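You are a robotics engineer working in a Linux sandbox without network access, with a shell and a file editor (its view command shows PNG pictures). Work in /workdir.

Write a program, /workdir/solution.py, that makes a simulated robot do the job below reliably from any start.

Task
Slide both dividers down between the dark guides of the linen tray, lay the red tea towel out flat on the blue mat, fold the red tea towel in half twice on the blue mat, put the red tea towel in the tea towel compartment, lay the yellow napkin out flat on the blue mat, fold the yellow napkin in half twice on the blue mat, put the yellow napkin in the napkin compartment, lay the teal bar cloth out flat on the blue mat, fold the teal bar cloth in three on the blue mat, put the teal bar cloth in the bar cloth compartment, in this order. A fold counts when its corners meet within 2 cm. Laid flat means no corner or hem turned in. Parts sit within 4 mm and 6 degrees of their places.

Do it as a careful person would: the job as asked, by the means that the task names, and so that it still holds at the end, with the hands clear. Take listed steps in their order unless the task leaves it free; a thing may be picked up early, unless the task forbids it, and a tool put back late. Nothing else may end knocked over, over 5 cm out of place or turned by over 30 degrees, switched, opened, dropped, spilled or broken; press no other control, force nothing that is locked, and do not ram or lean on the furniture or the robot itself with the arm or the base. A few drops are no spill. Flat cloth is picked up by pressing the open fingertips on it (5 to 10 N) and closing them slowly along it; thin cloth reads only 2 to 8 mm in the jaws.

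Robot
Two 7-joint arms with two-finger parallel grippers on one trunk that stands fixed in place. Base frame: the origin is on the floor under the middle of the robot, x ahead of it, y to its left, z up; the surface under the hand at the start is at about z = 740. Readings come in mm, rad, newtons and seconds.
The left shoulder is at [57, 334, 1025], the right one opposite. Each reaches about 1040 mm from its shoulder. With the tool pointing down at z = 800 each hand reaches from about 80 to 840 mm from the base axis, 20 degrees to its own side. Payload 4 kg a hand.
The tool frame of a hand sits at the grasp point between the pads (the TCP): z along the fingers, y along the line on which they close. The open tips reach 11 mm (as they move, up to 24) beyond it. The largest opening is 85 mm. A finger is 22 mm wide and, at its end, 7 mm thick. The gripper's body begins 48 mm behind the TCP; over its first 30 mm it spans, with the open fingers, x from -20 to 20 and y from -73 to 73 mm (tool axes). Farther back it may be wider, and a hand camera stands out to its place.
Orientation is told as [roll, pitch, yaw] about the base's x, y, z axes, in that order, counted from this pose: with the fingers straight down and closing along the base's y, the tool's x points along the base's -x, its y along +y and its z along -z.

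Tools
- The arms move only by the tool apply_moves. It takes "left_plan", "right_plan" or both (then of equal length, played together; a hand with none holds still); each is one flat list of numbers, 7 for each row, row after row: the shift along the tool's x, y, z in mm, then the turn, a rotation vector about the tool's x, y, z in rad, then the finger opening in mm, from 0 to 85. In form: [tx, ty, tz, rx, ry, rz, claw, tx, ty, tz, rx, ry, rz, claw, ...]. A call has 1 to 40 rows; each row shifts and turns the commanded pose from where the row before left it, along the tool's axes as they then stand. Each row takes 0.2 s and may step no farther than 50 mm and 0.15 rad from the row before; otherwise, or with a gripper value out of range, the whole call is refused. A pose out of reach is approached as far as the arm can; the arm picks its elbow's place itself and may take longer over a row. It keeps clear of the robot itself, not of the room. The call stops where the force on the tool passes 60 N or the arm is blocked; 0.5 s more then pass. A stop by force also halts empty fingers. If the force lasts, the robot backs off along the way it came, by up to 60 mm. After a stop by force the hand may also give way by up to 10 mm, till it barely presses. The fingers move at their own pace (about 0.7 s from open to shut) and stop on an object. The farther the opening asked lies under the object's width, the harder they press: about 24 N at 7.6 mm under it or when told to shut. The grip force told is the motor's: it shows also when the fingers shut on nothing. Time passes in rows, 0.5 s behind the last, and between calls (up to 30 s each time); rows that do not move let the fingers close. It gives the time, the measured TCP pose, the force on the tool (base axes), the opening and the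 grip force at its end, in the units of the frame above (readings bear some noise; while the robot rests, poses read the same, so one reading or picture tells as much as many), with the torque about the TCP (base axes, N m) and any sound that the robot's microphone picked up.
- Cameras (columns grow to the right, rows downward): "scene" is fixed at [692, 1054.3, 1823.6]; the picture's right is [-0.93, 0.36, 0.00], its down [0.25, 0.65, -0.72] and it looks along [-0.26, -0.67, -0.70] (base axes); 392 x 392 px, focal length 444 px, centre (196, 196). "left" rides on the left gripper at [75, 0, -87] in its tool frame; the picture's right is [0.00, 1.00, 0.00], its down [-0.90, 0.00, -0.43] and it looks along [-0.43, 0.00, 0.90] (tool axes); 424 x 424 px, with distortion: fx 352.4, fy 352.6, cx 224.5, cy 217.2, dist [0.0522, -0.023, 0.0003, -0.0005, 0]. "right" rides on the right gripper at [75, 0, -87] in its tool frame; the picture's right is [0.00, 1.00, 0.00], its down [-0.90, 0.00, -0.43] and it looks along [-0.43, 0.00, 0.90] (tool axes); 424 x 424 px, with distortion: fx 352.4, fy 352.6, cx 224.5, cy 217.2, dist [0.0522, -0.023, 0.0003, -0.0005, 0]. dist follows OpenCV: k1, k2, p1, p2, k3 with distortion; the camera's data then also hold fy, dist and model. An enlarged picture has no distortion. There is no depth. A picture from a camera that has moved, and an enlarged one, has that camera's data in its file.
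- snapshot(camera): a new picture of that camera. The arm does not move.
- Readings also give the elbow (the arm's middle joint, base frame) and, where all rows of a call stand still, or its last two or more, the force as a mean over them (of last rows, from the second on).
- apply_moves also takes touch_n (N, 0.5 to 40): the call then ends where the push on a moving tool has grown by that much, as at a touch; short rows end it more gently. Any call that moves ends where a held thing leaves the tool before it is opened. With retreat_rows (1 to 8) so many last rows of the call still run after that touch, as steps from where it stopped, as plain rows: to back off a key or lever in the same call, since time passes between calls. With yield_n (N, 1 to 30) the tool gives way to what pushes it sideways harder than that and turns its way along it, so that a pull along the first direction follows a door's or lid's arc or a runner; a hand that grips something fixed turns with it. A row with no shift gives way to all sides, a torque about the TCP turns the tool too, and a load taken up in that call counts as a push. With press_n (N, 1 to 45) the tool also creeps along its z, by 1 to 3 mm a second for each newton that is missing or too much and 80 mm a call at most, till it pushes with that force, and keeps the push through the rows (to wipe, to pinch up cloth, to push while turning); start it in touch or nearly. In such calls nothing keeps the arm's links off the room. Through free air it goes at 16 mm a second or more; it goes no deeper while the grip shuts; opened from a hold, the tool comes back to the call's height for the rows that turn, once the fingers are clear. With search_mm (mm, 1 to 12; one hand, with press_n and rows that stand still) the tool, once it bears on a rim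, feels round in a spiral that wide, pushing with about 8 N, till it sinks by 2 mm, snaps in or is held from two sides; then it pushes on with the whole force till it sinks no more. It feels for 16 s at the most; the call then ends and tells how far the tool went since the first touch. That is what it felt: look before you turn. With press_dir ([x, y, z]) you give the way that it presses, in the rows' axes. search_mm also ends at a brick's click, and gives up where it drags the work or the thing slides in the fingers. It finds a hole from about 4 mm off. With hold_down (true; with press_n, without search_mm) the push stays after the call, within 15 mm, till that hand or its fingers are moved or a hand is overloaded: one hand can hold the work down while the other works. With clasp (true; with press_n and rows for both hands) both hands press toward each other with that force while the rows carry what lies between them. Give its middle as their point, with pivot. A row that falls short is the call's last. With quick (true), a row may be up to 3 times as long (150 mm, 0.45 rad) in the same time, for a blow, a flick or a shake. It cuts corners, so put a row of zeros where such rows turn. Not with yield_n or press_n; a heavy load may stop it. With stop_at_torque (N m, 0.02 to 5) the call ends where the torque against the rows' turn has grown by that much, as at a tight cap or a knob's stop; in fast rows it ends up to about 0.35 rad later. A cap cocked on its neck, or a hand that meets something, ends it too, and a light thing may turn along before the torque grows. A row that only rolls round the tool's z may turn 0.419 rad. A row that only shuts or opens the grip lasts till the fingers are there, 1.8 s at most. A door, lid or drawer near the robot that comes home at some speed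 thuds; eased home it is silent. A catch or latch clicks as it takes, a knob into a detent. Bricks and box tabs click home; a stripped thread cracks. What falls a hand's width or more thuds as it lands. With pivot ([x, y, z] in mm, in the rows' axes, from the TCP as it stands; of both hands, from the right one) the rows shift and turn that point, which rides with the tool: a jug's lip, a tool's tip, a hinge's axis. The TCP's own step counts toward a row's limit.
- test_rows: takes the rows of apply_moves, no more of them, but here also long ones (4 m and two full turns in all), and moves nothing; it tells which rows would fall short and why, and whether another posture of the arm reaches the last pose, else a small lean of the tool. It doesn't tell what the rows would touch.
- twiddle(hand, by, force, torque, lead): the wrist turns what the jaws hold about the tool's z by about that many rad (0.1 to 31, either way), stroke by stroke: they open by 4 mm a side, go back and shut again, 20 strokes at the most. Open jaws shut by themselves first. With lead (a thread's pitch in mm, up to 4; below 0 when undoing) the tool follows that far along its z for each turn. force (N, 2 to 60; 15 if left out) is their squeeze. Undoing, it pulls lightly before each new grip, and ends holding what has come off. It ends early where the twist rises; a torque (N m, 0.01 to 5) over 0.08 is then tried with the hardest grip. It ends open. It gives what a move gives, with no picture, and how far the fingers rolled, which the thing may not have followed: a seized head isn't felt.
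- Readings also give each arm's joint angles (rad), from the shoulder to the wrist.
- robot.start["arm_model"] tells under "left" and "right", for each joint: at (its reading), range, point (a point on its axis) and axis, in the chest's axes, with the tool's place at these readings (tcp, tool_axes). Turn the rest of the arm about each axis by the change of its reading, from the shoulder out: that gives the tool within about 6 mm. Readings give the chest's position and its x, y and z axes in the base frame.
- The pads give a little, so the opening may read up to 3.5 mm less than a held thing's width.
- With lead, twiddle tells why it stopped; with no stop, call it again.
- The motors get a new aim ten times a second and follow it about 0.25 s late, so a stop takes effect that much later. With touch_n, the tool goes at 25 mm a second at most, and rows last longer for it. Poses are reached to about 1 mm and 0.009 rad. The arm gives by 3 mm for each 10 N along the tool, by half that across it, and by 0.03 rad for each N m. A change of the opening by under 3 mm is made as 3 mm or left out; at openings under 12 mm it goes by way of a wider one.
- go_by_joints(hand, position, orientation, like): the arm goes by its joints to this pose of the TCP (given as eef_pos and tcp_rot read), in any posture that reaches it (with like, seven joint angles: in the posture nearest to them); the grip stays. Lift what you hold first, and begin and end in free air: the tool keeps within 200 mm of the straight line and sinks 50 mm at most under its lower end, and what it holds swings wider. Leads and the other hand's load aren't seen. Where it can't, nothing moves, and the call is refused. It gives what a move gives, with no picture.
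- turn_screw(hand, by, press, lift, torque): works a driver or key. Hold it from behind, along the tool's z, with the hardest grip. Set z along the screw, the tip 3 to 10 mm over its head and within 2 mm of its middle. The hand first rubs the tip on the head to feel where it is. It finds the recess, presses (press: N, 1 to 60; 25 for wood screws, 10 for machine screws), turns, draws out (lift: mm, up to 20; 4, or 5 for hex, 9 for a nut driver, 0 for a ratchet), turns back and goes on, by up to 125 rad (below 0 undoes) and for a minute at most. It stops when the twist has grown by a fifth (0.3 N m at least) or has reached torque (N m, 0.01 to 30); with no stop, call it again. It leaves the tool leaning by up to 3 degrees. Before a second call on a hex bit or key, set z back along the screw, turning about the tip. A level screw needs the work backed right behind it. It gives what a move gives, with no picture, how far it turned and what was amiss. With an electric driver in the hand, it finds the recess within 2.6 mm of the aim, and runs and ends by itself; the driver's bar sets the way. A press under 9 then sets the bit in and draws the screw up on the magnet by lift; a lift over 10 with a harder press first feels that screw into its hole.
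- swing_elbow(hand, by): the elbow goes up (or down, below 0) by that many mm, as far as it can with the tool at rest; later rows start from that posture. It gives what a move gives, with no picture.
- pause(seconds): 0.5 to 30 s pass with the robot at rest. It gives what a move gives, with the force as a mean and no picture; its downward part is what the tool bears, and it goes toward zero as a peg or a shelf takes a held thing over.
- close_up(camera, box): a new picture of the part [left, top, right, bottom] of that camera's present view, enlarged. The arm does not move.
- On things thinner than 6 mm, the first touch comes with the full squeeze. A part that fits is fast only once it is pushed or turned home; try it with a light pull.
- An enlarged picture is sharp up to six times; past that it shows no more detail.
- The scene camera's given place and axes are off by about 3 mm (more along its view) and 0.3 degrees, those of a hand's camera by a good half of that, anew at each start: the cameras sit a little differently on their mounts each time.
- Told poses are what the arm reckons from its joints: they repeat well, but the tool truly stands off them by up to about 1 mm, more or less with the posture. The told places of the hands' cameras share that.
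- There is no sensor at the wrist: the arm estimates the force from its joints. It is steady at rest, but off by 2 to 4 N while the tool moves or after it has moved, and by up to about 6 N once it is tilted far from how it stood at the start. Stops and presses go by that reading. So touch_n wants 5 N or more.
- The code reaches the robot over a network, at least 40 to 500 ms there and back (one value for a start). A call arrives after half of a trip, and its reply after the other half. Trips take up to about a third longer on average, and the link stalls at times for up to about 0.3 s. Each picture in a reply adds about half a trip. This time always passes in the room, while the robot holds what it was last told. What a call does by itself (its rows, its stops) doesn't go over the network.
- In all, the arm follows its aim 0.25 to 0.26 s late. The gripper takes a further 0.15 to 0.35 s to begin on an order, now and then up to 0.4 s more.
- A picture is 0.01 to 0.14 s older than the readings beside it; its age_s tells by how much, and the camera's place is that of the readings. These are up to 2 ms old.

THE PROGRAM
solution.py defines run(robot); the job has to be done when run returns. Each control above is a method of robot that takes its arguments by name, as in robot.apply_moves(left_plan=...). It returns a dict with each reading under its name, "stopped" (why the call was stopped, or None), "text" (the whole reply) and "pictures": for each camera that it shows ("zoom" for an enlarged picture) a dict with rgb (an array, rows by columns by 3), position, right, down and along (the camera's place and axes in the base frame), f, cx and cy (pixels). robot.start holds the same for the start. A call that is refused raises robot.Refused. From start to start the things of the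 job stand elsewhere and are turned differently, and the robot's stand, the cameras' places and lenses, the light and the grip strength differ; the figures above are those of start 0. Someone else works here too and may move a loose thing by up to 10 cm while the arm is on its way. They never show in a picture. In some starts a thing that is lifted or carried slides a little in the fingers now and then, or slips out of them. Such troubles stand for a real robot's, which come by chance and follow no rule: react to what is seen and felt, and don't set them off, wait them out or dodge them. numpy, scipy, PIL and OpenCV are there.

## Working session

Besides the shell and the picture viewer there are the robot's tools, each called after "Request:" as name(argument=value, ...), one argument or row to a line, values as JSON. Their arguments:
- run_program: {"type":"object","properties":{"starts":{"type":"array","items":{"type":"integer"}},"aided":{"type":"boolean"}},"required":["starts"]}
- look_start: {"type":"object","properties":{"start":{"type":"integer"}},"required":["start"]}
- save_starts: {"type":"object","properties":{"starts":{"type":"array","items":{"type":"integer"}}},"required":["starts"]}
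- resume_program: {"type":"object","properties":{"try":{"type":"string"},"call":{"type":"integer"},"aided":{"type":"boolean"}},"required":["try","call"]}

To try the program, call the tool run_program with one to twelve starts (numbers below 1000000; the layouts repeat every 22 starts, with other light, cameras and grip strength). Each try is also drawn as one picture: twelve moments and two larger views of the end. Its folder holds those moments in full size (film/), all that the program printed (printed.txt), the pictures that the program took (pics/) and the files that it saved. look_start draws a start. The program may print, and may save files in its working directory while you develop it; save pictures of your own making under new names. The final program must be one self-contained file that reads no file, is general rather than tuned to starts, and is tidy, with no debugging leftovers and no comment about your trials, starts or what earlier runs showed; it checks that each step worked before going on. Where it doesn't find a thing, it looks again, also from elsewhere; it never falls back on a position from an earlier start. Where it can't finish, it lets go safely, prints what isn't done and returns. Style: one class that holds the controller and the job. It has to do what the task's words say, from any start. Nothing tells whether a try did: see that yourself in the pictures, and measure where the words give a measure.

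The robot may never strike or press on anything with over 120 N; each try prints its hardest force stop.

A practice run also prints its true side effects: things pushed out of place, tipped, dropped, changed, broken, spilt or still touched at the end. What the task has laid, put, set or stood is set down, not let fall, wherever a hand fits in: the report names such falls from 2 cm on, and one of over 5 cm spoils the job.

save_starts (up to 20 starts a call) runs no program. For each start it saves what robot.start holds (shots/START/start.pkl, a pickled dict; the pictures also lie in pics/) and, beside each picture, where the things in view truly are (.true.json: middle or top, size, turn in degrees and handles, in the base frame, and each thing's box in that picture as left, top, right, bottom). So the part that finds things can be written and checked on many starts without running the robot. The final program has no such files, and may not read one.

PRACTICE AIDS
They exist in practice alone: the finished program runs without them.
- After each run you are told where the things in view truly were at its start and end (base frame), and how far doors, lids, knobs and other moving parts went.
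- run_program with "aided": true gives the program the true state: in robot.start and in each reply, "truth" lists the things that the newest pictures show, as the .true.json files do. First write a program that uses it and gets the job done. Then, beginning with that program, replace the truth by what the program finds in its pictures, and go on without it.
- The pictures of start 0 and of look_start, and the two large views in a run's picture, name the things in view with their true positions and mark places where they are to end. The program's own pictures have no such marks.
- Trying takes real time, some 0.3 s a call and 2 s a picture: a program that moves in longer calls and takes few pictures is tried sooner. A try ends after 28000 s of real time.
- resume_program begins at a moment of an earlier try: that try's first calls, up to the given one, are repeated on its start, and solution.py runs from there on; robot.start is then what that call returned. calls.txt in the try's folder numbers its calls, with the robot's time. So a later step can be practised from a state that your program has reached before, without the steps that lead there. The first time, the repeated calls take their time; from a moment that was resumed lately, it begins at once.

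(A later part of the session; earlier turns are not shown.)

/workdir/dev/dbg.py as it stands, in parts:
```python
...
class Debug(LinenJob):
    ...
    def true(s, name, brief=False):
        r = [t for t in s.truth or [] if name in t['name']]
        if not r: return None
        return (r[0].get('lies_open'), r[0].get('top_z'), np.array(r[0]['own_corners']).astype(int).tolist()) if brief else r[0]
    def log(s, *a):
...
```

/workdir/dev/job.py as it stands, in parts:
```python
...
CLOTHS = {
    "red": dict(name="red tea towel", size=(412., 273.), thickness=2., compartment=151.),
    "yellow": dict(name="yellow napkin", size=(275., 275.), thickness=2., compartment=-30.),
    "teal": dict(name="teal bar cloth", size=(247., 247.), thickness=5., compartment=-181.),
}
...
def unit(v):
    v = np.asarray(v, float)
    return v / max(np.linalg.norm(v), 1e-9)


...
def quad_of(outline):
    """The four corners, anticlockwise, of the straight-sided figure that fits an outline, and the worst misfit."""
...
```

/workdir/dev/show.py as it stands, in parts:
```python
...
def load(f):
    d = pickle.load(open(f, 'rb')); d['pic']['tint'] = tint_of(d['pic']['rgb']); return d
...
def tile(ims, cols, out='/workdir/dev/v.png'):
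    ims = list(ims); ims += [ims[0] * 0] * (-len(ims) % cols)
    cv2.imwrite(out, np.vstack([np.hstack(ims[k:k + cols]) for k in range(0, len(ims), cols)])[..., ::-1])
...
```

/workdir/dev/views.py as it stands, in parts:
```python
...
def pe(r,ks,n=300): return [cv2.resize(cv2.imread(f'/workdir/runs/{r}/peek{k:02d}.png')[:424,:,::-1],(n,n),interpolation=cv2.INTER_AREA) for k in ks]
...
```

```bash
cd /workdir; for s in 78 79 75; do echo == $s; grep -E 'RES (choice|at tip|enter|slid|ok)|> (trace_hem|hand_over)|stopped' runs/056_start$s/log.txt | grep -v touch_n | sed -E 's/^\[ *([0-9]+) +([0-9]+) +[0-9]+\]/\1/; s/ j\[[^]]*\]//g; s/ F\[[^]]*\]//g; s/RES //' | cut -c1-150 | awk '/ slid/{printf "%s@%s ", $3, $4; next} {print}' | head -22; done; cat > /tmp/a.py <<'E'
import sys; sys.path.insert(0,'/workdir/dev')
from views import *
tile(pe('056_start78',[1,2,3],300)+pe('056_start79',[1,2,3],300)+pe('056_start75',[1,2,3,4,5,6],300),6)
E
python3 /tmp/a.py
```

```text
== 78
37 choice {yaw: 1.82, spot: [ -19.65   -1.73 -349.98], roll: -0.14, slant: 0.48, cost: 0.71, risk: 0.00}
42 at tip r w38.0 c1 [23, 3, -48] (0.09, 1260.0, [[508, -20, 904], [424, -40, 874], [500, -8, 1159], [437, 74, 1201]])
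43 > hand_over right red
46 > trace_hem left red [273.00, 412.00] 26 1.03
51 enter r w2.0 c1 [13, -2, -51] (0.1, 1294.0, [[387, 37, 1182], [438, -37, 1294], [350, -59, 892], [438, -28, 816]])
52     . apply 17  l[ 440   27 1102] w8.0 stopped in row 9 (left hand): the held thing left the tool; the commanded pose is now the measured one
8.0@3 52 > trace_hem left red [273.00, 412.00] 26 0.73
57 enter r w1.6 c1 [12, -2, -51] (0.11, 1302.0, [[423, 57, 1190], [438, -26, 1302], [366, -1, 905], [444, -31, 822]])
0.0@6 58 ok False 58
91 choice {yaw: 3.11, spot: [ -41.    -29.2  -247.35], roll: -0.42, slant: 0.53, cost: 1.18, risk: 0.00}
96 at tip r w37.6 c0 [22, 0, -15] (0.13, 1163.0, [[389, -36, 872], [473, 38, 940], [345, -48, 1100], [432, -4, 1084]])
97 > hand_over right red
100 > trace_hem left red [273.00, 412.00] 26 1.08
105 enter r w1.6 c0 [23, 0, -15] (0.09, 1283.0, [[440, -2, 1283], [418, 50, 1017], [489, -20, 793], [473, -125, 904]])
1.6@6 0.0@20 110 enter r w1.6 c0 [22, 0, -15] (0.09, 1283.0, [[440, -3, 1283], [412, 46, 1017], [488, -22, 793], [472, -125, 904]])
1.6@6 2.0@20 2.0@33 2.0@48 2.0@61 0.0@76 119 enter r w1.6 c0 [22, 0, -15] (0.09, 1283.0, [[440, -3, 1283], [407, 47, 1017], [495, -45, 793], [438, -132, 904]])
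2.0@54 120 > hand_over left red
123 > trace_hem right red [412.00] 26 0.55
128 enter l w2.0 c1 [17, 0, -25] (0.14, 1287.0, [[497, 15, 1039], [440, -2, 1287], [392, 4, 883], [476, -1, 797]])
2.0@-5 1.6@-19 1.6@-34 1.6@-48 1.6@-62 1.6@-75 1.6@-89 2.0@-104 0.0@-117 140 enter l w2.0 c1 [17, 0, -20] (0.13, 1283.0, [[498, 20, 1039], [440, -5, 1283], [377, 14, 880], [473, 1, 794]])
1.6@-95 156 ok True 156
== 79
77 ok False 77
138 ok False 138
171 choice {yaw: 2.39, spot: [  51.33    6.62 -161.39], roll: 0.28, slant: 0.84, cost: 1.27, risk: 0.00}
176 at tip r w38.1 c2 [19, 4, -11] (0.1, 1085.0, [[432, -37, 1037], [448, -110, 934], [494, -63, 873], [462, -57, 965]])
177 > hand_over right yellow
180 > trace_hem left yellow [275.00] 26 1.39
185 enter r w1.6 c2 [13, 0, -12] (0.11, 1168.0, [[410, -139, 795], [480, -57, 949], [440, -76, 1168], [425, -101, 914]])
0.0@5 186 > trace_hem left yellow [275.00] 26 1.09
191 enter r w1.6 c2 [13, 0, -12] (0.11, 1168.0, [[416, -148, 799], [471, -53, 953], [440, -74, 1168], [424, -106, 916]])
0.0@8 192 ok False 192
== 75
65 choice {yaw: 4.05, spot: [ -28.49    0.67 -322.69], roll: -0.28, slant: 0.37, cost: 1.09, risk: 0.00}
70 at tip r w37.6 c1 [21, 0, -13] (0.1, 1232.0, [[508, 52, 916], [406, -2, 871], [455, -47, 1072], [392, 22, 1200]])
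71 > hand_over right red
74 > trace_hem left red [273.00, 412.00] 26 0.92
79 enter r w1.6 c1 [21, 0, -13] (0.13, 1281.0, [[415, 34, 1011], [439, 3, 1281], [488, 26, 899], [396, -62, 796]])
1.6@6 0.0@20 84 enter r w1.6 c1 [21, 0, -13] (0.13, 1281.0, [[413, 34, 1010], [439, 3, 1281], [490, 26, 899], [400, -64, 796]])
2.0@7 2.0@20 1.6@34 2.0@48 2.0@62 0.0@75 93 enter r w1.6 c1 [21, 0, -13] (0.13, 1281.0, [[412, 46, 1011], [439, 3, 1281], [509, 22, 901], [395, -59, 796]])
2.0@54 94 > hand_over left red
97 > trace_hem right red [412.00] 26 0.55
102 enter l w2.0 c0 [19, -12, -11] (0.09, 1276.0, [[451, -10, 1276], [494, -18, 1034], [448, 13, 775], [480, 21, 861]])
2.0@-7 2.0@-20 2.0@-34 2.0@-48 0.0@-62 110 enter l w2.0 c0 [0, -13, 5] (0.09, 1262.0, [[452, -2, 1253], [484, -26, 1035], [497, 23, 779], [408, -39, 851]])
111     . apply 32  r[ 439  -24 1086] w12.0 stopped in row 10 (right hand): the held thing left the tool; the commanded pose is now the measured one
12.0@0 114 enter l w2.0 c0 [-2, -13, 4] (0.09, 1261.0, [[452, 0, 1253], [483, -30, 1035], [494, 16, 779], [402, -36, 851]])
0.0@-26 115 > trace_hem right red [412.00] 26 0.25
120 enter l w2.0 c0 [0, -13, 6] (0.09, 1263.0, [[453, -3, 1251], [436, -45, 1037], [477, -22, 782], [374, 14, 853]])
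121     . apply 25  r[ 438  -24 1090] w8.8 stopped in row 10 (right hand): the held thing left the tool; the commanded pose is now the measured one
8.8@1 121 ok False 121
```

View /workdir/dev/v.png

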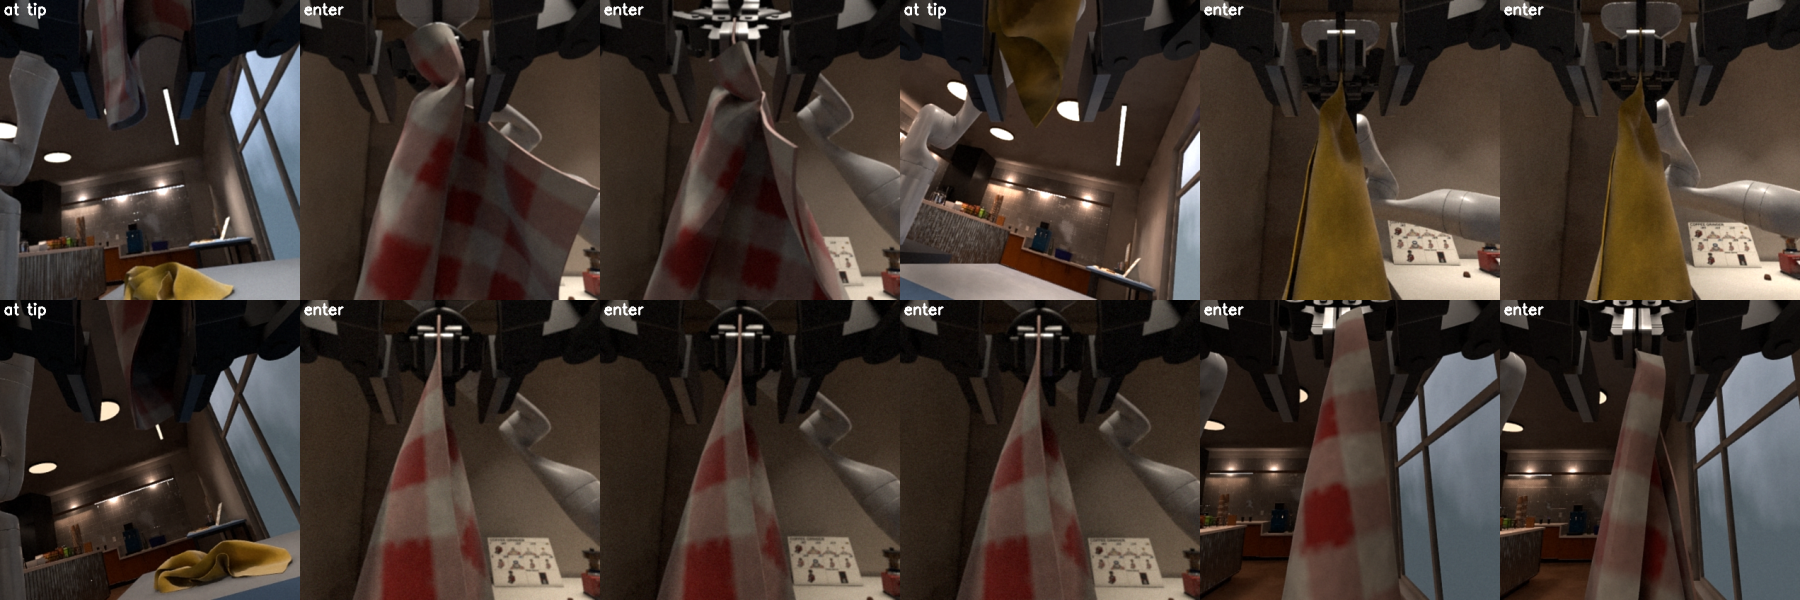

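```bash
cd /workdir; cat > dev/t5.py <<'E'
import sys,glob,pickle; sys.path.insert(0,'/workdir/dev')
from job import *
np.set_printoptions(precision=0,suppress=True)
for f in sorted(sum([glob.glob(f'/workdir/runs/{p}_*/look*.pkl') for p in sys.argv[1:]],[])):
    d=pickle.load(open(f,'rb')); T=d['truth']; sh=d['shape']
    if not T or T['lies_open']<.85: continue
    q,m=quad_of(sh['outline']); size=CLOTHS[d['colour']]['size']; sides=np.sort(np.linalg.norm(q-np.roll(q,1,0),axis=1)); P=np.array(T['own_corners'])
    tips=np.array([sh['outline'][(sh['outline']@unit(unit(q[k]-q[k-1])+unit(q[k]-q[(k+1)%4]))).argmax()] for k in range(4)])
    inside=max(cv2.pointPolygonTest(sh['outline'].astype(np.float32),tuple(map(float,p[:2])),True) for p in P)
    print(f[14:26],f[-7:-4],d['colour'][0],'open',T['lies_open'],'top',int(T['top_z']),'in %2.0f'%inside,'zc',int(P[:,2].max()),'| area %.3f'%(sh['area']/size[0]/size[1]),'mf %2.0f'%m,'blunt %2.0f'%max(np.linalg.norm(sh['outline']-c,axis=1).min() for c in q),'short',np.repeat(size[::-1],2)-sides,'tips',np.repeat(size[::-1],2)-np.sort(np.linalg.norm(tips-np.roll(tips,1,0),axis=1)))
E
python3 dev/t5.py 043 050 051 054 055 056
```

```text
043_start22/ 025 r open 0.94 top 755 in -2 zc 754 | area 0.939 mf  8 blunt 10 short [ 8.  2. 26. 12.] tips [11.  6. 31. 27.]
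043_start22/ 027 r open 0.97 top 754 in -2 zc 754 | area 0.964 mf  7 blunt  8 short [9. 6. 7. 3.] tips [15. 12. 17. 12.]
043_start23/ 023 y open 0.95 top 760 in  3 zc 760 | area 0.970 mf  9 blunt 10 short [ 9.  5.  4. -2.] tips [19. 15. 13. 11.]
043_start23/ 025 y open 0.93 top 756 in  2 zc 755 | area 0.948 mf 11 blunt 12 short [15.  9.  9. -5.] tips [18. 18. 15. 15.]
043_start23/ 027 y open 0.96 top 755 in  1 zc 755 | area 0.962 mf 10 blunt 10 short [ 9.  9.  4. -2.] tips [16. 15. 14. 12.]
043_start24/ 022 r open 0.92 top 755 in 53 zc 743 | area 0.921 mf 36 blunt 50 short [17.  8. 10.  3.] tips [69. 13. 25.  4.]
043_start24/ 024 r open 0.96 top 754 in -1 zc 754 | area 0.965 mf 10 blunt 13 short [ 4.  3. 10.  7.] tips [ 7.  7. 26. 15.]
043_start24/ 026 r open 0.96 top 756 in -2 zc 754 | area 0.959 mf  9 blunt 13 short [ 3.  2. 18.  8.] tips [20.  5. 23. 20.]
043_start24/ 028 r open 0.96 top 756 in  8 zc 751 | area 0.955 mf 11 blunt 15 short [14.  4.  5.  4.] tips [31. 18. 13.  7.]
043_start24/ 030 r open 0.96 top 752 in 11 zc 744 | area 0.961 mf  7 blunt 10 short [15.  3.  5. -0.] tips [30. 12. 12. 10.]
043_start25/ 017 y open 0.91 top 759 in 49 zc 745 | area 0.920 mf 37 blunt 51 short [18.  5.  3.  1.] tips [ 94.  12.   5. -12.]
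043_start25/ 019 y open 0.97 top 751 in -1 zc 746 | area 0.977 mf  6 blunt  8 short [9. 2. 2. 1.] tips [17. 11.  8.  4.]
043_start28/ 021 r open 0.92 top 766 in 35 zc 750 | area 0.913 mf 28 blunt 35 short [25. -1. 26.  4.] tips [63. 10. 20.  8.]
043_start28/ 023 r open 0.98 top 752 in -2 zc 750 | area 0.977 mf  6 blunt  5 short [ 3.  2. 11.  4.] tips [ 5.  2. 11.  9.]
043_start29/ 018 t open 0.85 top 765 in 48 zc 745 | area 0.843 mf 14 blunt 20 short [ 78.  10.  -8. -16.] tips [77. 22.  6. -2.]
043_start29/ 020 t open 1.0 top 750 in -0 zc 745 | area 1.004 mf  5 blunt  6 short [ 3.  2. -2. -2.] tips [10.  6.  3.  0.]
043_start30/ 023 r open 0.86 top 766 in 69 zc 744 | area 0.846 mf 29 blunt 32 short [13.  7. 66. 25.] tips [ 29.  18. 106.  43.]
043_start31/ 019 y open 0.95 top 757 in  5 zc 746 | area 0.959 mf 13 blunt 17 short [7. 5. 4. 3.] tips [22. 18. 16.  9.]
043_start31/ 021 y open 0.98 top 751 in -1 zc 749 | area 0.979 mf 10 blunt 12 short [4. 4. 1. 1.] tips [15. 14. 10. 10.]
043_start31/ 023 y open 0.97 top 753 in -1 zc 749 | area 0.983 mf 10 blunt 13 short [ 6.  2.  1. -1.] tips [19. 14. 12.  8.]
043_start31/ 025 y open 0.97 top 753 in -1 zc 749 | area 0.979 mf 11 blunt 11 short [ 6.  5.  0. -1.] tips [22. 16. 12.  6.]
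043_start31/ 027 y open 0.98 top 756 in  0 zc 750 | area 0.972 mf 13 blunt 13 short [ 7.  2.  1. -1.] tips [23. 14. 12.  9.]
043_start31/ 029 y open 0.98 top 752 in -0 zc 750 | area 0.981 mf 10 blunt 11 short [ 8.  2.  1. -1.] tips [22. 12. 11.  5.]
043_start32/ 019 r open 0.9 top 761 in 36 zc 755 | area 0.893 mf 20 blunt 26 short [21. -8. 50. 16.] tips [28. -4. 84. 17.]
043_start33/ 023 y open 0.9 top 759 in 12 zc 759 | area 0.905 mf 14 blunt 19 short [17. 13. 12. 10.] tips [32. 28. 21. 17.]
043_start33/ 025 y open 0.94 top 760 in 13 zc 760 | area 0.933 mf 16 blunt 22 short [16.  7.  5.  4.] tips [40. 22. 12. 12.]
043_start33/ 027 y open 0.93 top 760 in 11 zc 760 | area 0.940 mf 15 blunt 22 short [10.  8.  6.  4.] tips [34. 20. 17. 12.]
043_start33/ 029 y open 0.94 top 760 in 10 zc 760 | area 0.934 mf 16 blunt 22 short [13. 10.  7.  2.] tips [36. 19. 19. 15.]
050_start35/ 002 t open 1.0 top 749 in -0 zc 745 | area 1.008 mf  5 blunt  4 short [ 3.  1. -0. -4.] tips [ 9.  1.  0. -0.]
051_start42/ 027 r open 0.99 top 747 in -2 zc 745 | area 0.991 mf  3 blunt  3 short [4. 2. 2. 2.] tips [5. 4. 8. 3.]
051_start50/ 020 r open 0.99 top 748 in -2 zc 743 | area 0.999 mf  4 blunt  4 short [ 2. -0.  2.  1.] tips [3. 3. 5. 4.]
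054_start55/ 024 y open 0.97 top 747 in -2 zc 743 | area 0.986 mf  6 blunt  4 short [ 6.  4.  2. -0.] tips [8. 6. 4. 2.]
054_start56/ 031 t open 1.0 top 749 in -0 zc 749 | area 1.008 mf  6 blunt  7 short [ 5.  0. -3. -3.] tips [ 8.  2.  2. -0.]
054_start58/ 027 y open 0.88 top 771 in 11 zc 771 | area 0.875 mf  3 blunt  4 short [36. 32.  3.  1.] tips [35. 32.  8.  6.]
054_start59/ 025 t open 1.0 top 749 in  0 zc 745 | area 1.017 mf  3 blunt  4 short [ 2.  1. -2. -6.] tips [ 6.  1.  1. -2.]
055_start63/ 021 r open 0.85 top 763 in  0 zc 763 | area 0.838 mf 16 blunt  3 short [46. 45.  5. -1.] tips [42. 40. 11.  1.]
055_start64/ 021 y open 0.95 top 757 in -2 zc 749 | area 0.949 mf  9 blunt  9 short [16. 10.  5. -1.] tips [25. 13.  5.  3.]
055_start69/ 024 r open 0.99 top 750 in -2 zc 745 | area 0.986 mf  5 blunt  5 short [ 8.  2.  3. -2.] tips [ 7. -1. 14.  1.]
056_start73/ 027 y open 0.94 top 754 in -2 zc 743 | area 0.943 mf 12 blunt  8 short [22.  7.  3.  3.] tips [23. 11.  9.  5.]
056_start73/ 037 y open 0.96 top 754 in -2 zc 743 | area 0.960 mf 13 blunt  4 short [19.  5.  2.  0.] tips [18.  9.  6.  4.]
056_start74/ 032 t open 1.0 top 751 in -1 zc 745 | area 0.999 mf  4 blunt  5 short [ 5.  5. -3. -4.] tips [12.  2.  1.  1.]
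056_start76/ 020 y open 0.95 top 757 in 16 zc 743 | area 0.953 mf 21 blunt 28 short [15.  9.  1. -1.] tips [36. 18.  6.  2.]
056_start77/ 020 t open 1.0 top 752 in -1 zc 748 | area 0.988 mf  9 blunt  6 short [12.  4. -2. -4.] tips [15.  3.  2. -0.]
056_start77/ 036 t open 1.0 top 750 in -0 zc 745 | area 1.011 mf  4 blunt  3 short [ 5.  0. -2. -4.] tips [11.  1. -0. -2.]
056_start78/ 027 r open 0.97 top 756 in -4 zc 756 | area 0.977 mf  7 blunt  8 short [ 6.  5.  5. -0.] tips [ 9.  4. 13.  6.]
056_start80/ 040 t open 0.98 top 757 in -0 zc 757 | area 0.960 mf  6 blunt  9 short [13. 10.  1. -0.] tips [17. 13.  5.  1.]
056_start82/ 030 y open 0.9 top 769 in -1 zc 745 | area 0.908 mf 13 blunt 14 short [28. 19.  2.  1.] tips [55.  9.  7.  6.]
056_start82/ 040 y open 0.97 top 751 in -2 zc 750 | area 0.971 mf  6 blunt  7 short [12.  5.  2.  1.] tips [15.  8.  4.  4.]
056_start83/ 049 t open 1.0 top 749 in -0 zc 745 | area 0.996 mf  3 blunt  4 short [ 5.  1.  0. -1.] tips [11.  5.  3. -1.]
```

```bash
cd /workdir; cat dev/build.sh; wc -l dev/p[0-9]_*.py; cat dev/p1_head.py
```

```text
#!/bin/bash
cd /workdir/dev && cat p[0-9]_*.py > job.py && python3 -c "import job"
  386 dev/p1_head.py
  279 dev/p2_core.py
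  274 dev/p3_tray.py
  398 dev/p4_cloth.py
  165 dev/p5_fold.py
 1502 total
"""Fit the dividers into the linen tray, then spread, fold and put away three cloths.

Lengths are in mm and angles in rad, in the base frame.  A pose is the vector
[x, y, z, yaw, lean_x, lean_y]: the place of the shut fingertips, the turn about the vertical
(not wrapped, as the wrist cannot pass its stop) and the way in which the wrist leans over.
"""
import itertools

import cv2
import numpy as np
from scipy import ndimage, optimize
from scipy.spatial.transform import Rotation

HANDS = ("left", "right")
SIDE = {"left": 1, "right": -1}
OTHER = {"left": "right", "right": "left"}
SHOULDER = {"left": np.array([58., 334., 1025.]), "right": np.array([58., -334., 1025.])}
UPPER_ARM, FOREARM, HAND = 421.0, 314.0, 334.0
REACH = (270.0, 715.0)      # shoulder to wrist, with a margin
TIP = 24.5                  # shut fingertips beyond the TCP
CAMERA = np.array([75., 0., -87. - TIP])    # from the fingertips, along the tool's axes
DOWN = np.diag([-1., 1., -1.])
AHEAD, LEFTWARD = np.eye(2)
OUTWARD = 1.5 * np.pi       # yaw (times SIDE) with the camera on the hand's own side
# Balls that cover a hand: x, y, z from the fingertips along the tool's axes, and the radius.
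HAND_BALLS = np.array([[0, 24, -10, 14], [0, -24, -10, 14], [0, 36, -50, 20], [0, -36, -50, 20], [0, 40, -85, 28],
                       [0, -40, -85, 28], [0, 0, -120, 55], [62, 0, -130, 35], [40, 20, -190, 38], [40, -20, -190, 38],
                       [0, 0, -190, 52], [0, 0, -255, 50], [0, 0, -HAND, 55]], float)
# Places on the fingers, opened by 38 mm, that must pass a hanging corner freely.
JAWS = np.array([(x, way * y, z) for way in (1, -1) for x in (-11, 3) for y, z in ((19, 0), (26, 0), (19, -18), (19, -36), (36, -50))], float)
ARM_RADII = np.r_[HAND_BALLS[:, 3], [55.] * 4]

MAT_SIZE = np.array([360., 480.])
MAT_TINT = np.array([-0.27, 0.245])
TRAY = np.array([493., 296., 48.])
DIVIDER = np.array([277., 6., 40.])
SLOTS = (60.5, -120.5)      # along the tray, from its middle
CLOTHS = {
    "red": dict(name="red tea towel", size=(412., 273.), thickness=2., compartment=151.),
    "yellow": dict(name="yellow napkin", size=(275., 275.), thickness=2., compartment=-30.),
    "teal": dict(name="teal bar cloth", size=(247., 247.), thickness=5., compartment=-181.),
}


class Stuck(Exception):
    """A step could not be done."""


# ---------------------------------------------------------------------- geometry

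def unit(v):
    v = np.asarray(v, float)
    return v / max(np.linalg.norm(v), 1e-9)


def cross(a, b):
    return a[..., 0] * b[..., 1] - a[..., 1] * b[..., 0]


def normal(v):
    return np.array([-v[1], v[0]])


def heading(angle):
    return np.array([np.cos(angle), np.sin(angle)])


def bearing(v):
    return np.arctan2(v[1], v[0])


def wrapped(angle, period=2 * np.pi):
    return (angle + period / 2) % period - period / 2


def pose_at(xy, z, yaw, lean=(0., 0.)):
    return np.array([xy[0], xy[1], z, yaw, lean[0], lean[1]], float)


def spun(vectors, angle):
    """Vectors turned about the vertical."""
    return Rotation.from_rotvec([0, 0, angle]).apply(vectors)


def tilted(pose, angle):
    """A pose turned about the y axis through its fingertips, with its top forward."""
    turn = Rotation.from_rotvec([0, angle, 0]) * Rotation.from_rotvec([-pose[5], pose[4], 0])
    up, (_, _, z, w) = turn.apply([0, 0, 1]), turn.as_quat()
    return pose_at(pose, pose[2], pose[3] + 2 * np.arctan(z / w), unit(up[:2]) * np.arccos(min(up[2], 1)))


def at_height(pose, z):
    return pose_at(pose, z, pose[3], pose[4:])


def shifted(pose, by):
    return pose + np.r_[by, np.zeros(6 - len(by))]


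def axes_of(pose):
    c, s = np.cos(pose[3]), np.sin(pose[3])
    return cv2.Rodrigues(np.array([-pose[5], pose[4], 0.]))[0] @ np.array([[-c, -s, 0], [-s, c, 0], [0, 0, -1.]])


def wrist_of(hand, pose):
    """The wrist's place as seen from the shoulder."""
    return pose[:3] - HAND * axes_of(pose)[:, 2] - SHOULDER[hand]


def wrist_room(hand, pose):
    """How far the hand may still turn before the last joint meets its stop."""
    turn = SIDE[hand] * (pose[3] - bearing(wrist_of(hand, pose)))
    return min(turn, 2 * np.pi - turn)


def yaws_across(hand, xy, across):
    """The yaws at which a hand's fingers close along a direction, the one with most room first."""
    middle = bearing(np.asarray(xy) - SHOULDER[hand][:2]) + SIDE[hand] * np.pi
    best = middle + wrapped(bearing(across) - np.pi / 2 - middle, np.pi)
    return best, best - np.copysign(np.pi, best - middle)


def arm_of(hand, pose):
    """The middles of the balls that cover an arm, and by how many mm the pose overtaxes it."""
    axes = axes_of(pose)
    balls = pose[:3] + HAND_BALLS[:, :3] @ axes.T
    span = np.linalg.norm(balls[-1] - SHOULDER[hand])
    toward = (balls[-1] - SHOULDER[hand]) / span
    along = min((span ** 2 + UPPER_ARM ** 2 - FOREARM ** 2) / (2 * span), UPPER_ARM)
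    elbow = SHOULDER[hand] + along * toward + np.sqrt(UPPER_ARM ** 2 - along ** 2) * unit([0, 0, 1] - toward[2] * toward)
    bend = np.arccos(np.clip(unit(balls[-1] - elbow) @ axes[:, 2], -1, 1))
    forearm = balls[-1] + np.outer([0.25, 0.5, 0.75, 1], elbow - balls[-1])
    return np.vstack([balls, forearm]), [REACH[0] - span, span - REACH[1], 200 * (bend - 1.92)]


def gap_between(first, second):
    return (np.linalg.norm(first[:, None] - second, axis=2) - ARM_RADII[:, None] - ARM_RADII).min()


def faults(poses, gap=12.0):
    """By how many mm poses are out of reach, or bring the two arms too close together."""
    arms = [arm_of(hand, pose) for hand, pose in poses.items()]
    excess = [value for _, strains in arms for value in strains]
    if len(arms) == 2:
        excess.append(gap - gap_between(arms[0][0], arms[1][0]))
    return np.maximum(excess, 0)


def tip_rise(opening):
    """How far the fingertips draw back as they open."""
    return 57 * (1 - np.sqrt(1 - (opening / 114 - 0.1) ** 2))


def eased(poses, rocking=1.0):
    """The poses, leaning as little as frees them of faults, and the cost of it (inf if nothing does).

    `rocking` weighs a lean that lifts one fingertip above the other."""
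    def leaning(x):
        return {hand: pose + np.r_[0, 0, 0, 0, a * heading(pose[3]) + b / rocking * normal(heading(pose[3]))]
                for (hand, pose), (a, b) in zip(poses.items(), x.reshape(-1, 2))}

    x = np.zeros(2 * len(poses))
    if faults(poses).max() > 0:
        x = optimize.least_squares(lambda x: np.r_[x, faults(leaning(x)) / 2], x, max_nfev=25, xtol=1e-3, ftol=1e-3).x
    leant = leaning(x)
    room = min(wrist_room(hand, pose) for hand, pose in leant.items())
    if faults(leant).max() > 4 or room < 0.05 or np.abs(x).max() > (0.42 if rocking > 10 else 0.9):
        return leant, np.inf
    return leant, x @ x + max(0, 0.4 - room)


def eased_way(stations):
    """Ease each (poses, rocking) of a way; gives the poses and the summed cost."""
    way, total = [], 0.0
    for poses, rocking in stations:
        poses, cost = eased(poses, rocking)
        way.append(poses)
        total += cost * (4 if rocking > 10 else 1)
        if total == np.inf:
            break
    return way, total


def best_way(drafts, tries=4):
    """Of drafts (stations, price), the eased way that costs least, and its cost."""
    rough = [price + sum(faults(poses).sum() for poses, _ in stations[::2] + stations[-1:]) / 400 for stations, price in drafts]
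    best = None, np.inf
    for index in np.argsort(rough):
        stations, price = drafts[index]
        if tries and price < best[1] - 0.05 and min(wrist_room(h, p) for poses, _ in stations for h, p in poses.items()) > 0:
            way, cost = eased_way(stations)
            best = min(best, (way, cost + price), key=lambda option: option[1])
            tries -= 1
    return best


# ---------------------------------------------------------------------- pictures

def project(pic, points):
    """Pixels of points in the base frame."""
    d = np.asarray(points, float) - pic["position"]
    depth = np.maximum(d @ pic["along"], 1.0)
    x, y = d @ pic["right"] / depth, d @ pic["down"] / depth
    if "dist" in pic:
        k1, k2, p1, p2, k3 = pic["dist"]
        r2 = np.minimum(x * x + y * y, 1.5)
        gain = 1 + r2 * (k1 + r2 * (k2 + r2 * k3))
        x, y = x * gain + 2 * p1 * x * y + p2 * (r2 + 2 * x * x), y * gain + p1 * (r2 + 2 * y * y) + 2 * p2 * x * y
    return np.stack([pic["cx"] + pic["f"] * x, pic["cy"] + pic.get("fy", pic["f"]) * y], -1)


def sample(pic, xy, z):
    """Tint and brightness at a 2-D array of places on a level, and where these are in view."""
    pixels = project(pic, np.dstack([xy, np.broadcast_to(z, xy.shape[:2])])).astype(np.float32) - 0.5
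    seen = cv2.remap(pic["clear"], pixels, None, cv2.INTER_NEAREST) > 0
    return cv2.remap(pic["tint"], pixels, None, cv2.INTER_LINEAR), seen


def grid(middle, half, step=1.0):
    spans = [m + np.arange(-h, h, step) for m, h in zip(middle, np.broadcast_to(half, 2))]
    return np.dstack(np.meshgrid(*spans, indexing="ij"))


def tint_of(rgb):
    """Log red/green and log blue/green, counted from the table's grey, and log brightness."""
    level = np.log(cv2.GaussianBlur(rgb.astype(np.float32), (0, 0), 0.7) + 4)
    tint = level[..., [0, 2]] - level[..., 1:2]
    lit = tint[level[..., 1] > np.log(35)]
    grey = np.array([0.07, -0.06])
    for spread in (0.13, 0.06, 0.04):
        near = np.concatenate([t[np.abs(t - grey).max(1) < spread] for t in (lit, lit - MAT_TINT)])
        if len(near) > 500:
            grey = np.median(near, 0)
    return np.dstack([tint - grey, level[..., 1]]).astype(np.float32)


def colour_masks(tint, colour):
    """Where a colour may be, and where it surely is."""
    red, blue = tint[..., 0], tint[..., 1]
    if colour == "blue":
        near = np.abs(tint[..., :2] - MAT_TINT).max(-1)
        return near < 0.12, near < 0.05
    if colour == "bamboo":
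        maybe = (blue < -0.22) & (red < -0.85 * blue) & (red > -0.33 * blue)
        return maybe, maybe & (blue > -0.7)
    if colour == "teal":
        return (red < -0.2) & (blue < 0.02 - 0.25 * red) & (blue > -0.2), (red < -0.45) & (np.abs(blue) < 0.15)
    if colour == "yellow":
        return (blue < -0.2) & (red > 0.02) & (red < -0.75 * blue), (blue < -0.8) & (red < -0.4 * blue) & (red > 0)
    maybe = (blue > -0.16 - 0.15 * red) & (blue < -0.045 + 0.35 * np.maximum(red - 0.03, 0)) & (red > -0.02)
    return maybe, (red > 0.6) & (blue > -0.25)


def distance_to(mask):
    return cv2.distanceTransform((~mask).astype(np.uint8), cv2.DIST_L2, 5)


def main_part(mask, votes):
    """The joined part of a mask that holds most of the votes, with its holes filled."""
    labels, count = ndimage.label(mask)
    return ndimage.binary_fill_holes(labels == 1 + np.bincount(labels[votes], minlength=count + 2)[1:].argmax())


def patch_of(pic, colour, places, z):
    """The main patch of a colour on a grid of places (None without one), and the grid's seen part."""
    tint, seen = sample(pic, places, z)
    maybe, sure = colour_masks(tint, colour)
    step = np.linalg.norm(places[1, 0] - places[0, 0])
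    kernel = np.ones((3, 3), np.uint8)
    sure &= seen
    maybe &= seen & (distance_to(sure) * step < 24)
    maybe = cv2.morphologyEx(cv2.morphologyEx(maybe.astype(np.uint8), cv2.MORPH_OPEN, kernel), cv2.MORPH_CLOSE, kernel)
    patch = main_part(maybe, sure)
    return (patch if (patch & sure).sum() * step ** 2 > 300 else None), seen


def outline_of(mask, places):
    """A patch's outline, anticlockwise, at steps of 1 mm."""
    contour = max(cv2.findContours(mask.astype(np.uint8), cv2.RETR_EXTERNAL, cv2.CHAIN_APPROX_NONE)[0], key=len)[:, 0]
    points = ndimage.gaussian_filter1d(places[contour[:, 1], contour[:, 0]], 1.0, axis=0, mode="wrap")
    if cross(points, np.roll(points, -1, 0)).sum() < 0:
        points = points[::-1]
    points = np.vstack([points, points[:1]])
    run = np.r_[0, np.cumsum(np.linalg.norm(np.diff(points, axis=0), axis=1))]
    steps = np.arange(0, run[-1], 1.0)
    return np.c_[np.interp(steps, run, points[:, 0]), np.interp(steps, run, points[:, 1])]


def lifted(pic, xy, z, height):
    """The place at another height on the line of sight to a place."""
    eye = pic["position"]
    return eye[:2] + (xy - eye[:2]) * (eye[2] - height) / (eye[2] - z)


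def quad_of(outline):
    """The four corners, anticlockwise, of the straight-sided figure that fits an outline, and the worst misfit."""
    quad = cv2.boxPoints(cv2.minAreaRect(outline.astype(np.float32))).astype(float)
    if cross(quad[1] - quad[0], quad[2] - quad[1]) < 0:
        quad = quad[::-1]
    for _ in range(2):
        sides = np.roll(quad, -1, 0) - quad
        off = np.array([cross(unit(side), outline - start) for start, side in zip(quad, sides)])
        lines = []
        for k in range(4):
            points = outline[np.abs(off).argmin(0) == k]
            if len(points) < 10:
                return quad, np.inf
            lines.append(cv2.fitLine(points.astype(np.float32), cv2.DIST_L1, 0, 0.01, 0.01).ravel().astype(float))
        quad = np.array([a[2:] + a[:2] * cross(b[2:] - a[2:], b[:2]) / cross(a[:2], b[:2])
                         for a, b in zip(np.roll(lines, 1, 0), lines)])
    return quad, np.abs(off).min(0).max()


def meeting_point(eyes, sights):
    """The place nearest to lines of sight, and by how much the worst of them misses it."""
    across = [np.eye(3) - np.outer(unit(sight), unit(sight)) for sight in sights]
    point = np.linalg.solve(np.sum(across, 0), np.sum([a @ eye for a, eye in zip(across, eyes)], 0))
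    return point, max(np.linalg.norm(a @ (point - eye)) for a, eye in zip(across, eyes))


def hems_at(tip, eyes, sights):
    """The directions of a hanging corner's two hems that best fit its edges in the views, and the misfit."""
    turns = np.array(list(itertools.product(np.arange(0, np.pi, 0.08), np.arange(-0.7, 0.71, 0.14), np.arange(-0.7, 0.71, 0.1))))
    hems = Rotation.from_euler("ZXY", turns).as_matrix() @ np.array([[1, -1], [0, 0], [1, 1]]) / np.sqrt(2)
    misfit = 0.05 * (turns[:, 1:] ** 2).sum(1)
    for eye, sight in zip(eyes, sights):
        right = unit(np.cross(tip - eye, [0, 0, 1]))
        up = np.cross(right, unit(tip - eye))
        edges = np.array([unit(edge) - unit(sight[0]) for edge in sight[1:]])
        misfit += ((np.sort(np.arctan2(right @ hems, up @ hems)) - np.sort(np.arctan2(edges @ right, edges @ up))) ** 2).sum(1)
    return hems[misfit.argmin()].T, misfit.min()


# A box is the vector [x, y, z, yaw, pitch, roll].  A view is a camera's place, a level, and the
# points on that level behind the outline of what the camera sees of bamboo.

def box_axes(box):
    return Rotation.from_euler("ZYX", box[3:]).as_matrix()


def box_corners(box, size):
    return box[:3] + np.array(list(itertools.product((-0.5, 0.5), repeat=3))) * size @ box_axes(box).T


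def footprint(box, size):
    return cv2.convexHull(box_corners(box, size)[:, :2].astype(np.float32))[:, 0].astype(float)


def off_box(views, box, size):
    """How far each point of the views lies outside a box's outline."""
    corners, distances = box_corners(box, size), []
    for eye, z, points in views:
        shadow = eye[:2] + (corners[:, :2] - eye[:2]) * (eye[2] - z) / (eye[2] - corners[:, 2:])
        hull = shadow[cv2.convexHull(shadow.astype(np.float32), returnPoints=False)[:, 0]]
        out = -normal((np.roll(hull, -1, 0) - hull).T)
        out /= np.linalg.norm(out, axis=0)
        distances.append((points @ out - (hull * out.T).sum(1)).max(1))
    return np.concatenate(distances)


def fit_box(views, box, size, free, scales):
    """The box that fits the views best when its `free` entries may change, with ever less regard for strays."""
    box, units = box.copy(), np.array([1, 1, 1, 0.007, 0.007, 0.05])[free]

    def misfit(x):
        trial = box.copy()
        trial[free] += x * units
        return np.r_[off_box(views, trial, size), 0.05 * x]

    for scale in scales:
        box[free] += units * optimize.least_squares(misfit, np.zeros(len(free)), loss="arctan", f_scale=scale, max_nfev=15, ftol=1e-4).x
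    return box


def view_of(pic, mask, seen, places, z):
    contours = cv2.findContours(mask.astype(np.uint8), cv2.RETR_EXTERNAL, cv2.CHAIN_APPROX_NONE)[0]
    columns, rows = np.vstack([np.zeros((0, 1, 2), int), *contours])[::3, 0].T
    inside = ndimage.binary_erosion(seen, iterations=4)[rows, columns]
    return pic["position"], z, places[rows[inside], columns[inside]]


def without(views, dropped):
    parts = np.split(dropped, np.cumsum([len(points) for _, _, points in views])[:-1])
    return [(eye, z, points[~part]) for (eye, z, points), part in zip(views, parts)]
```

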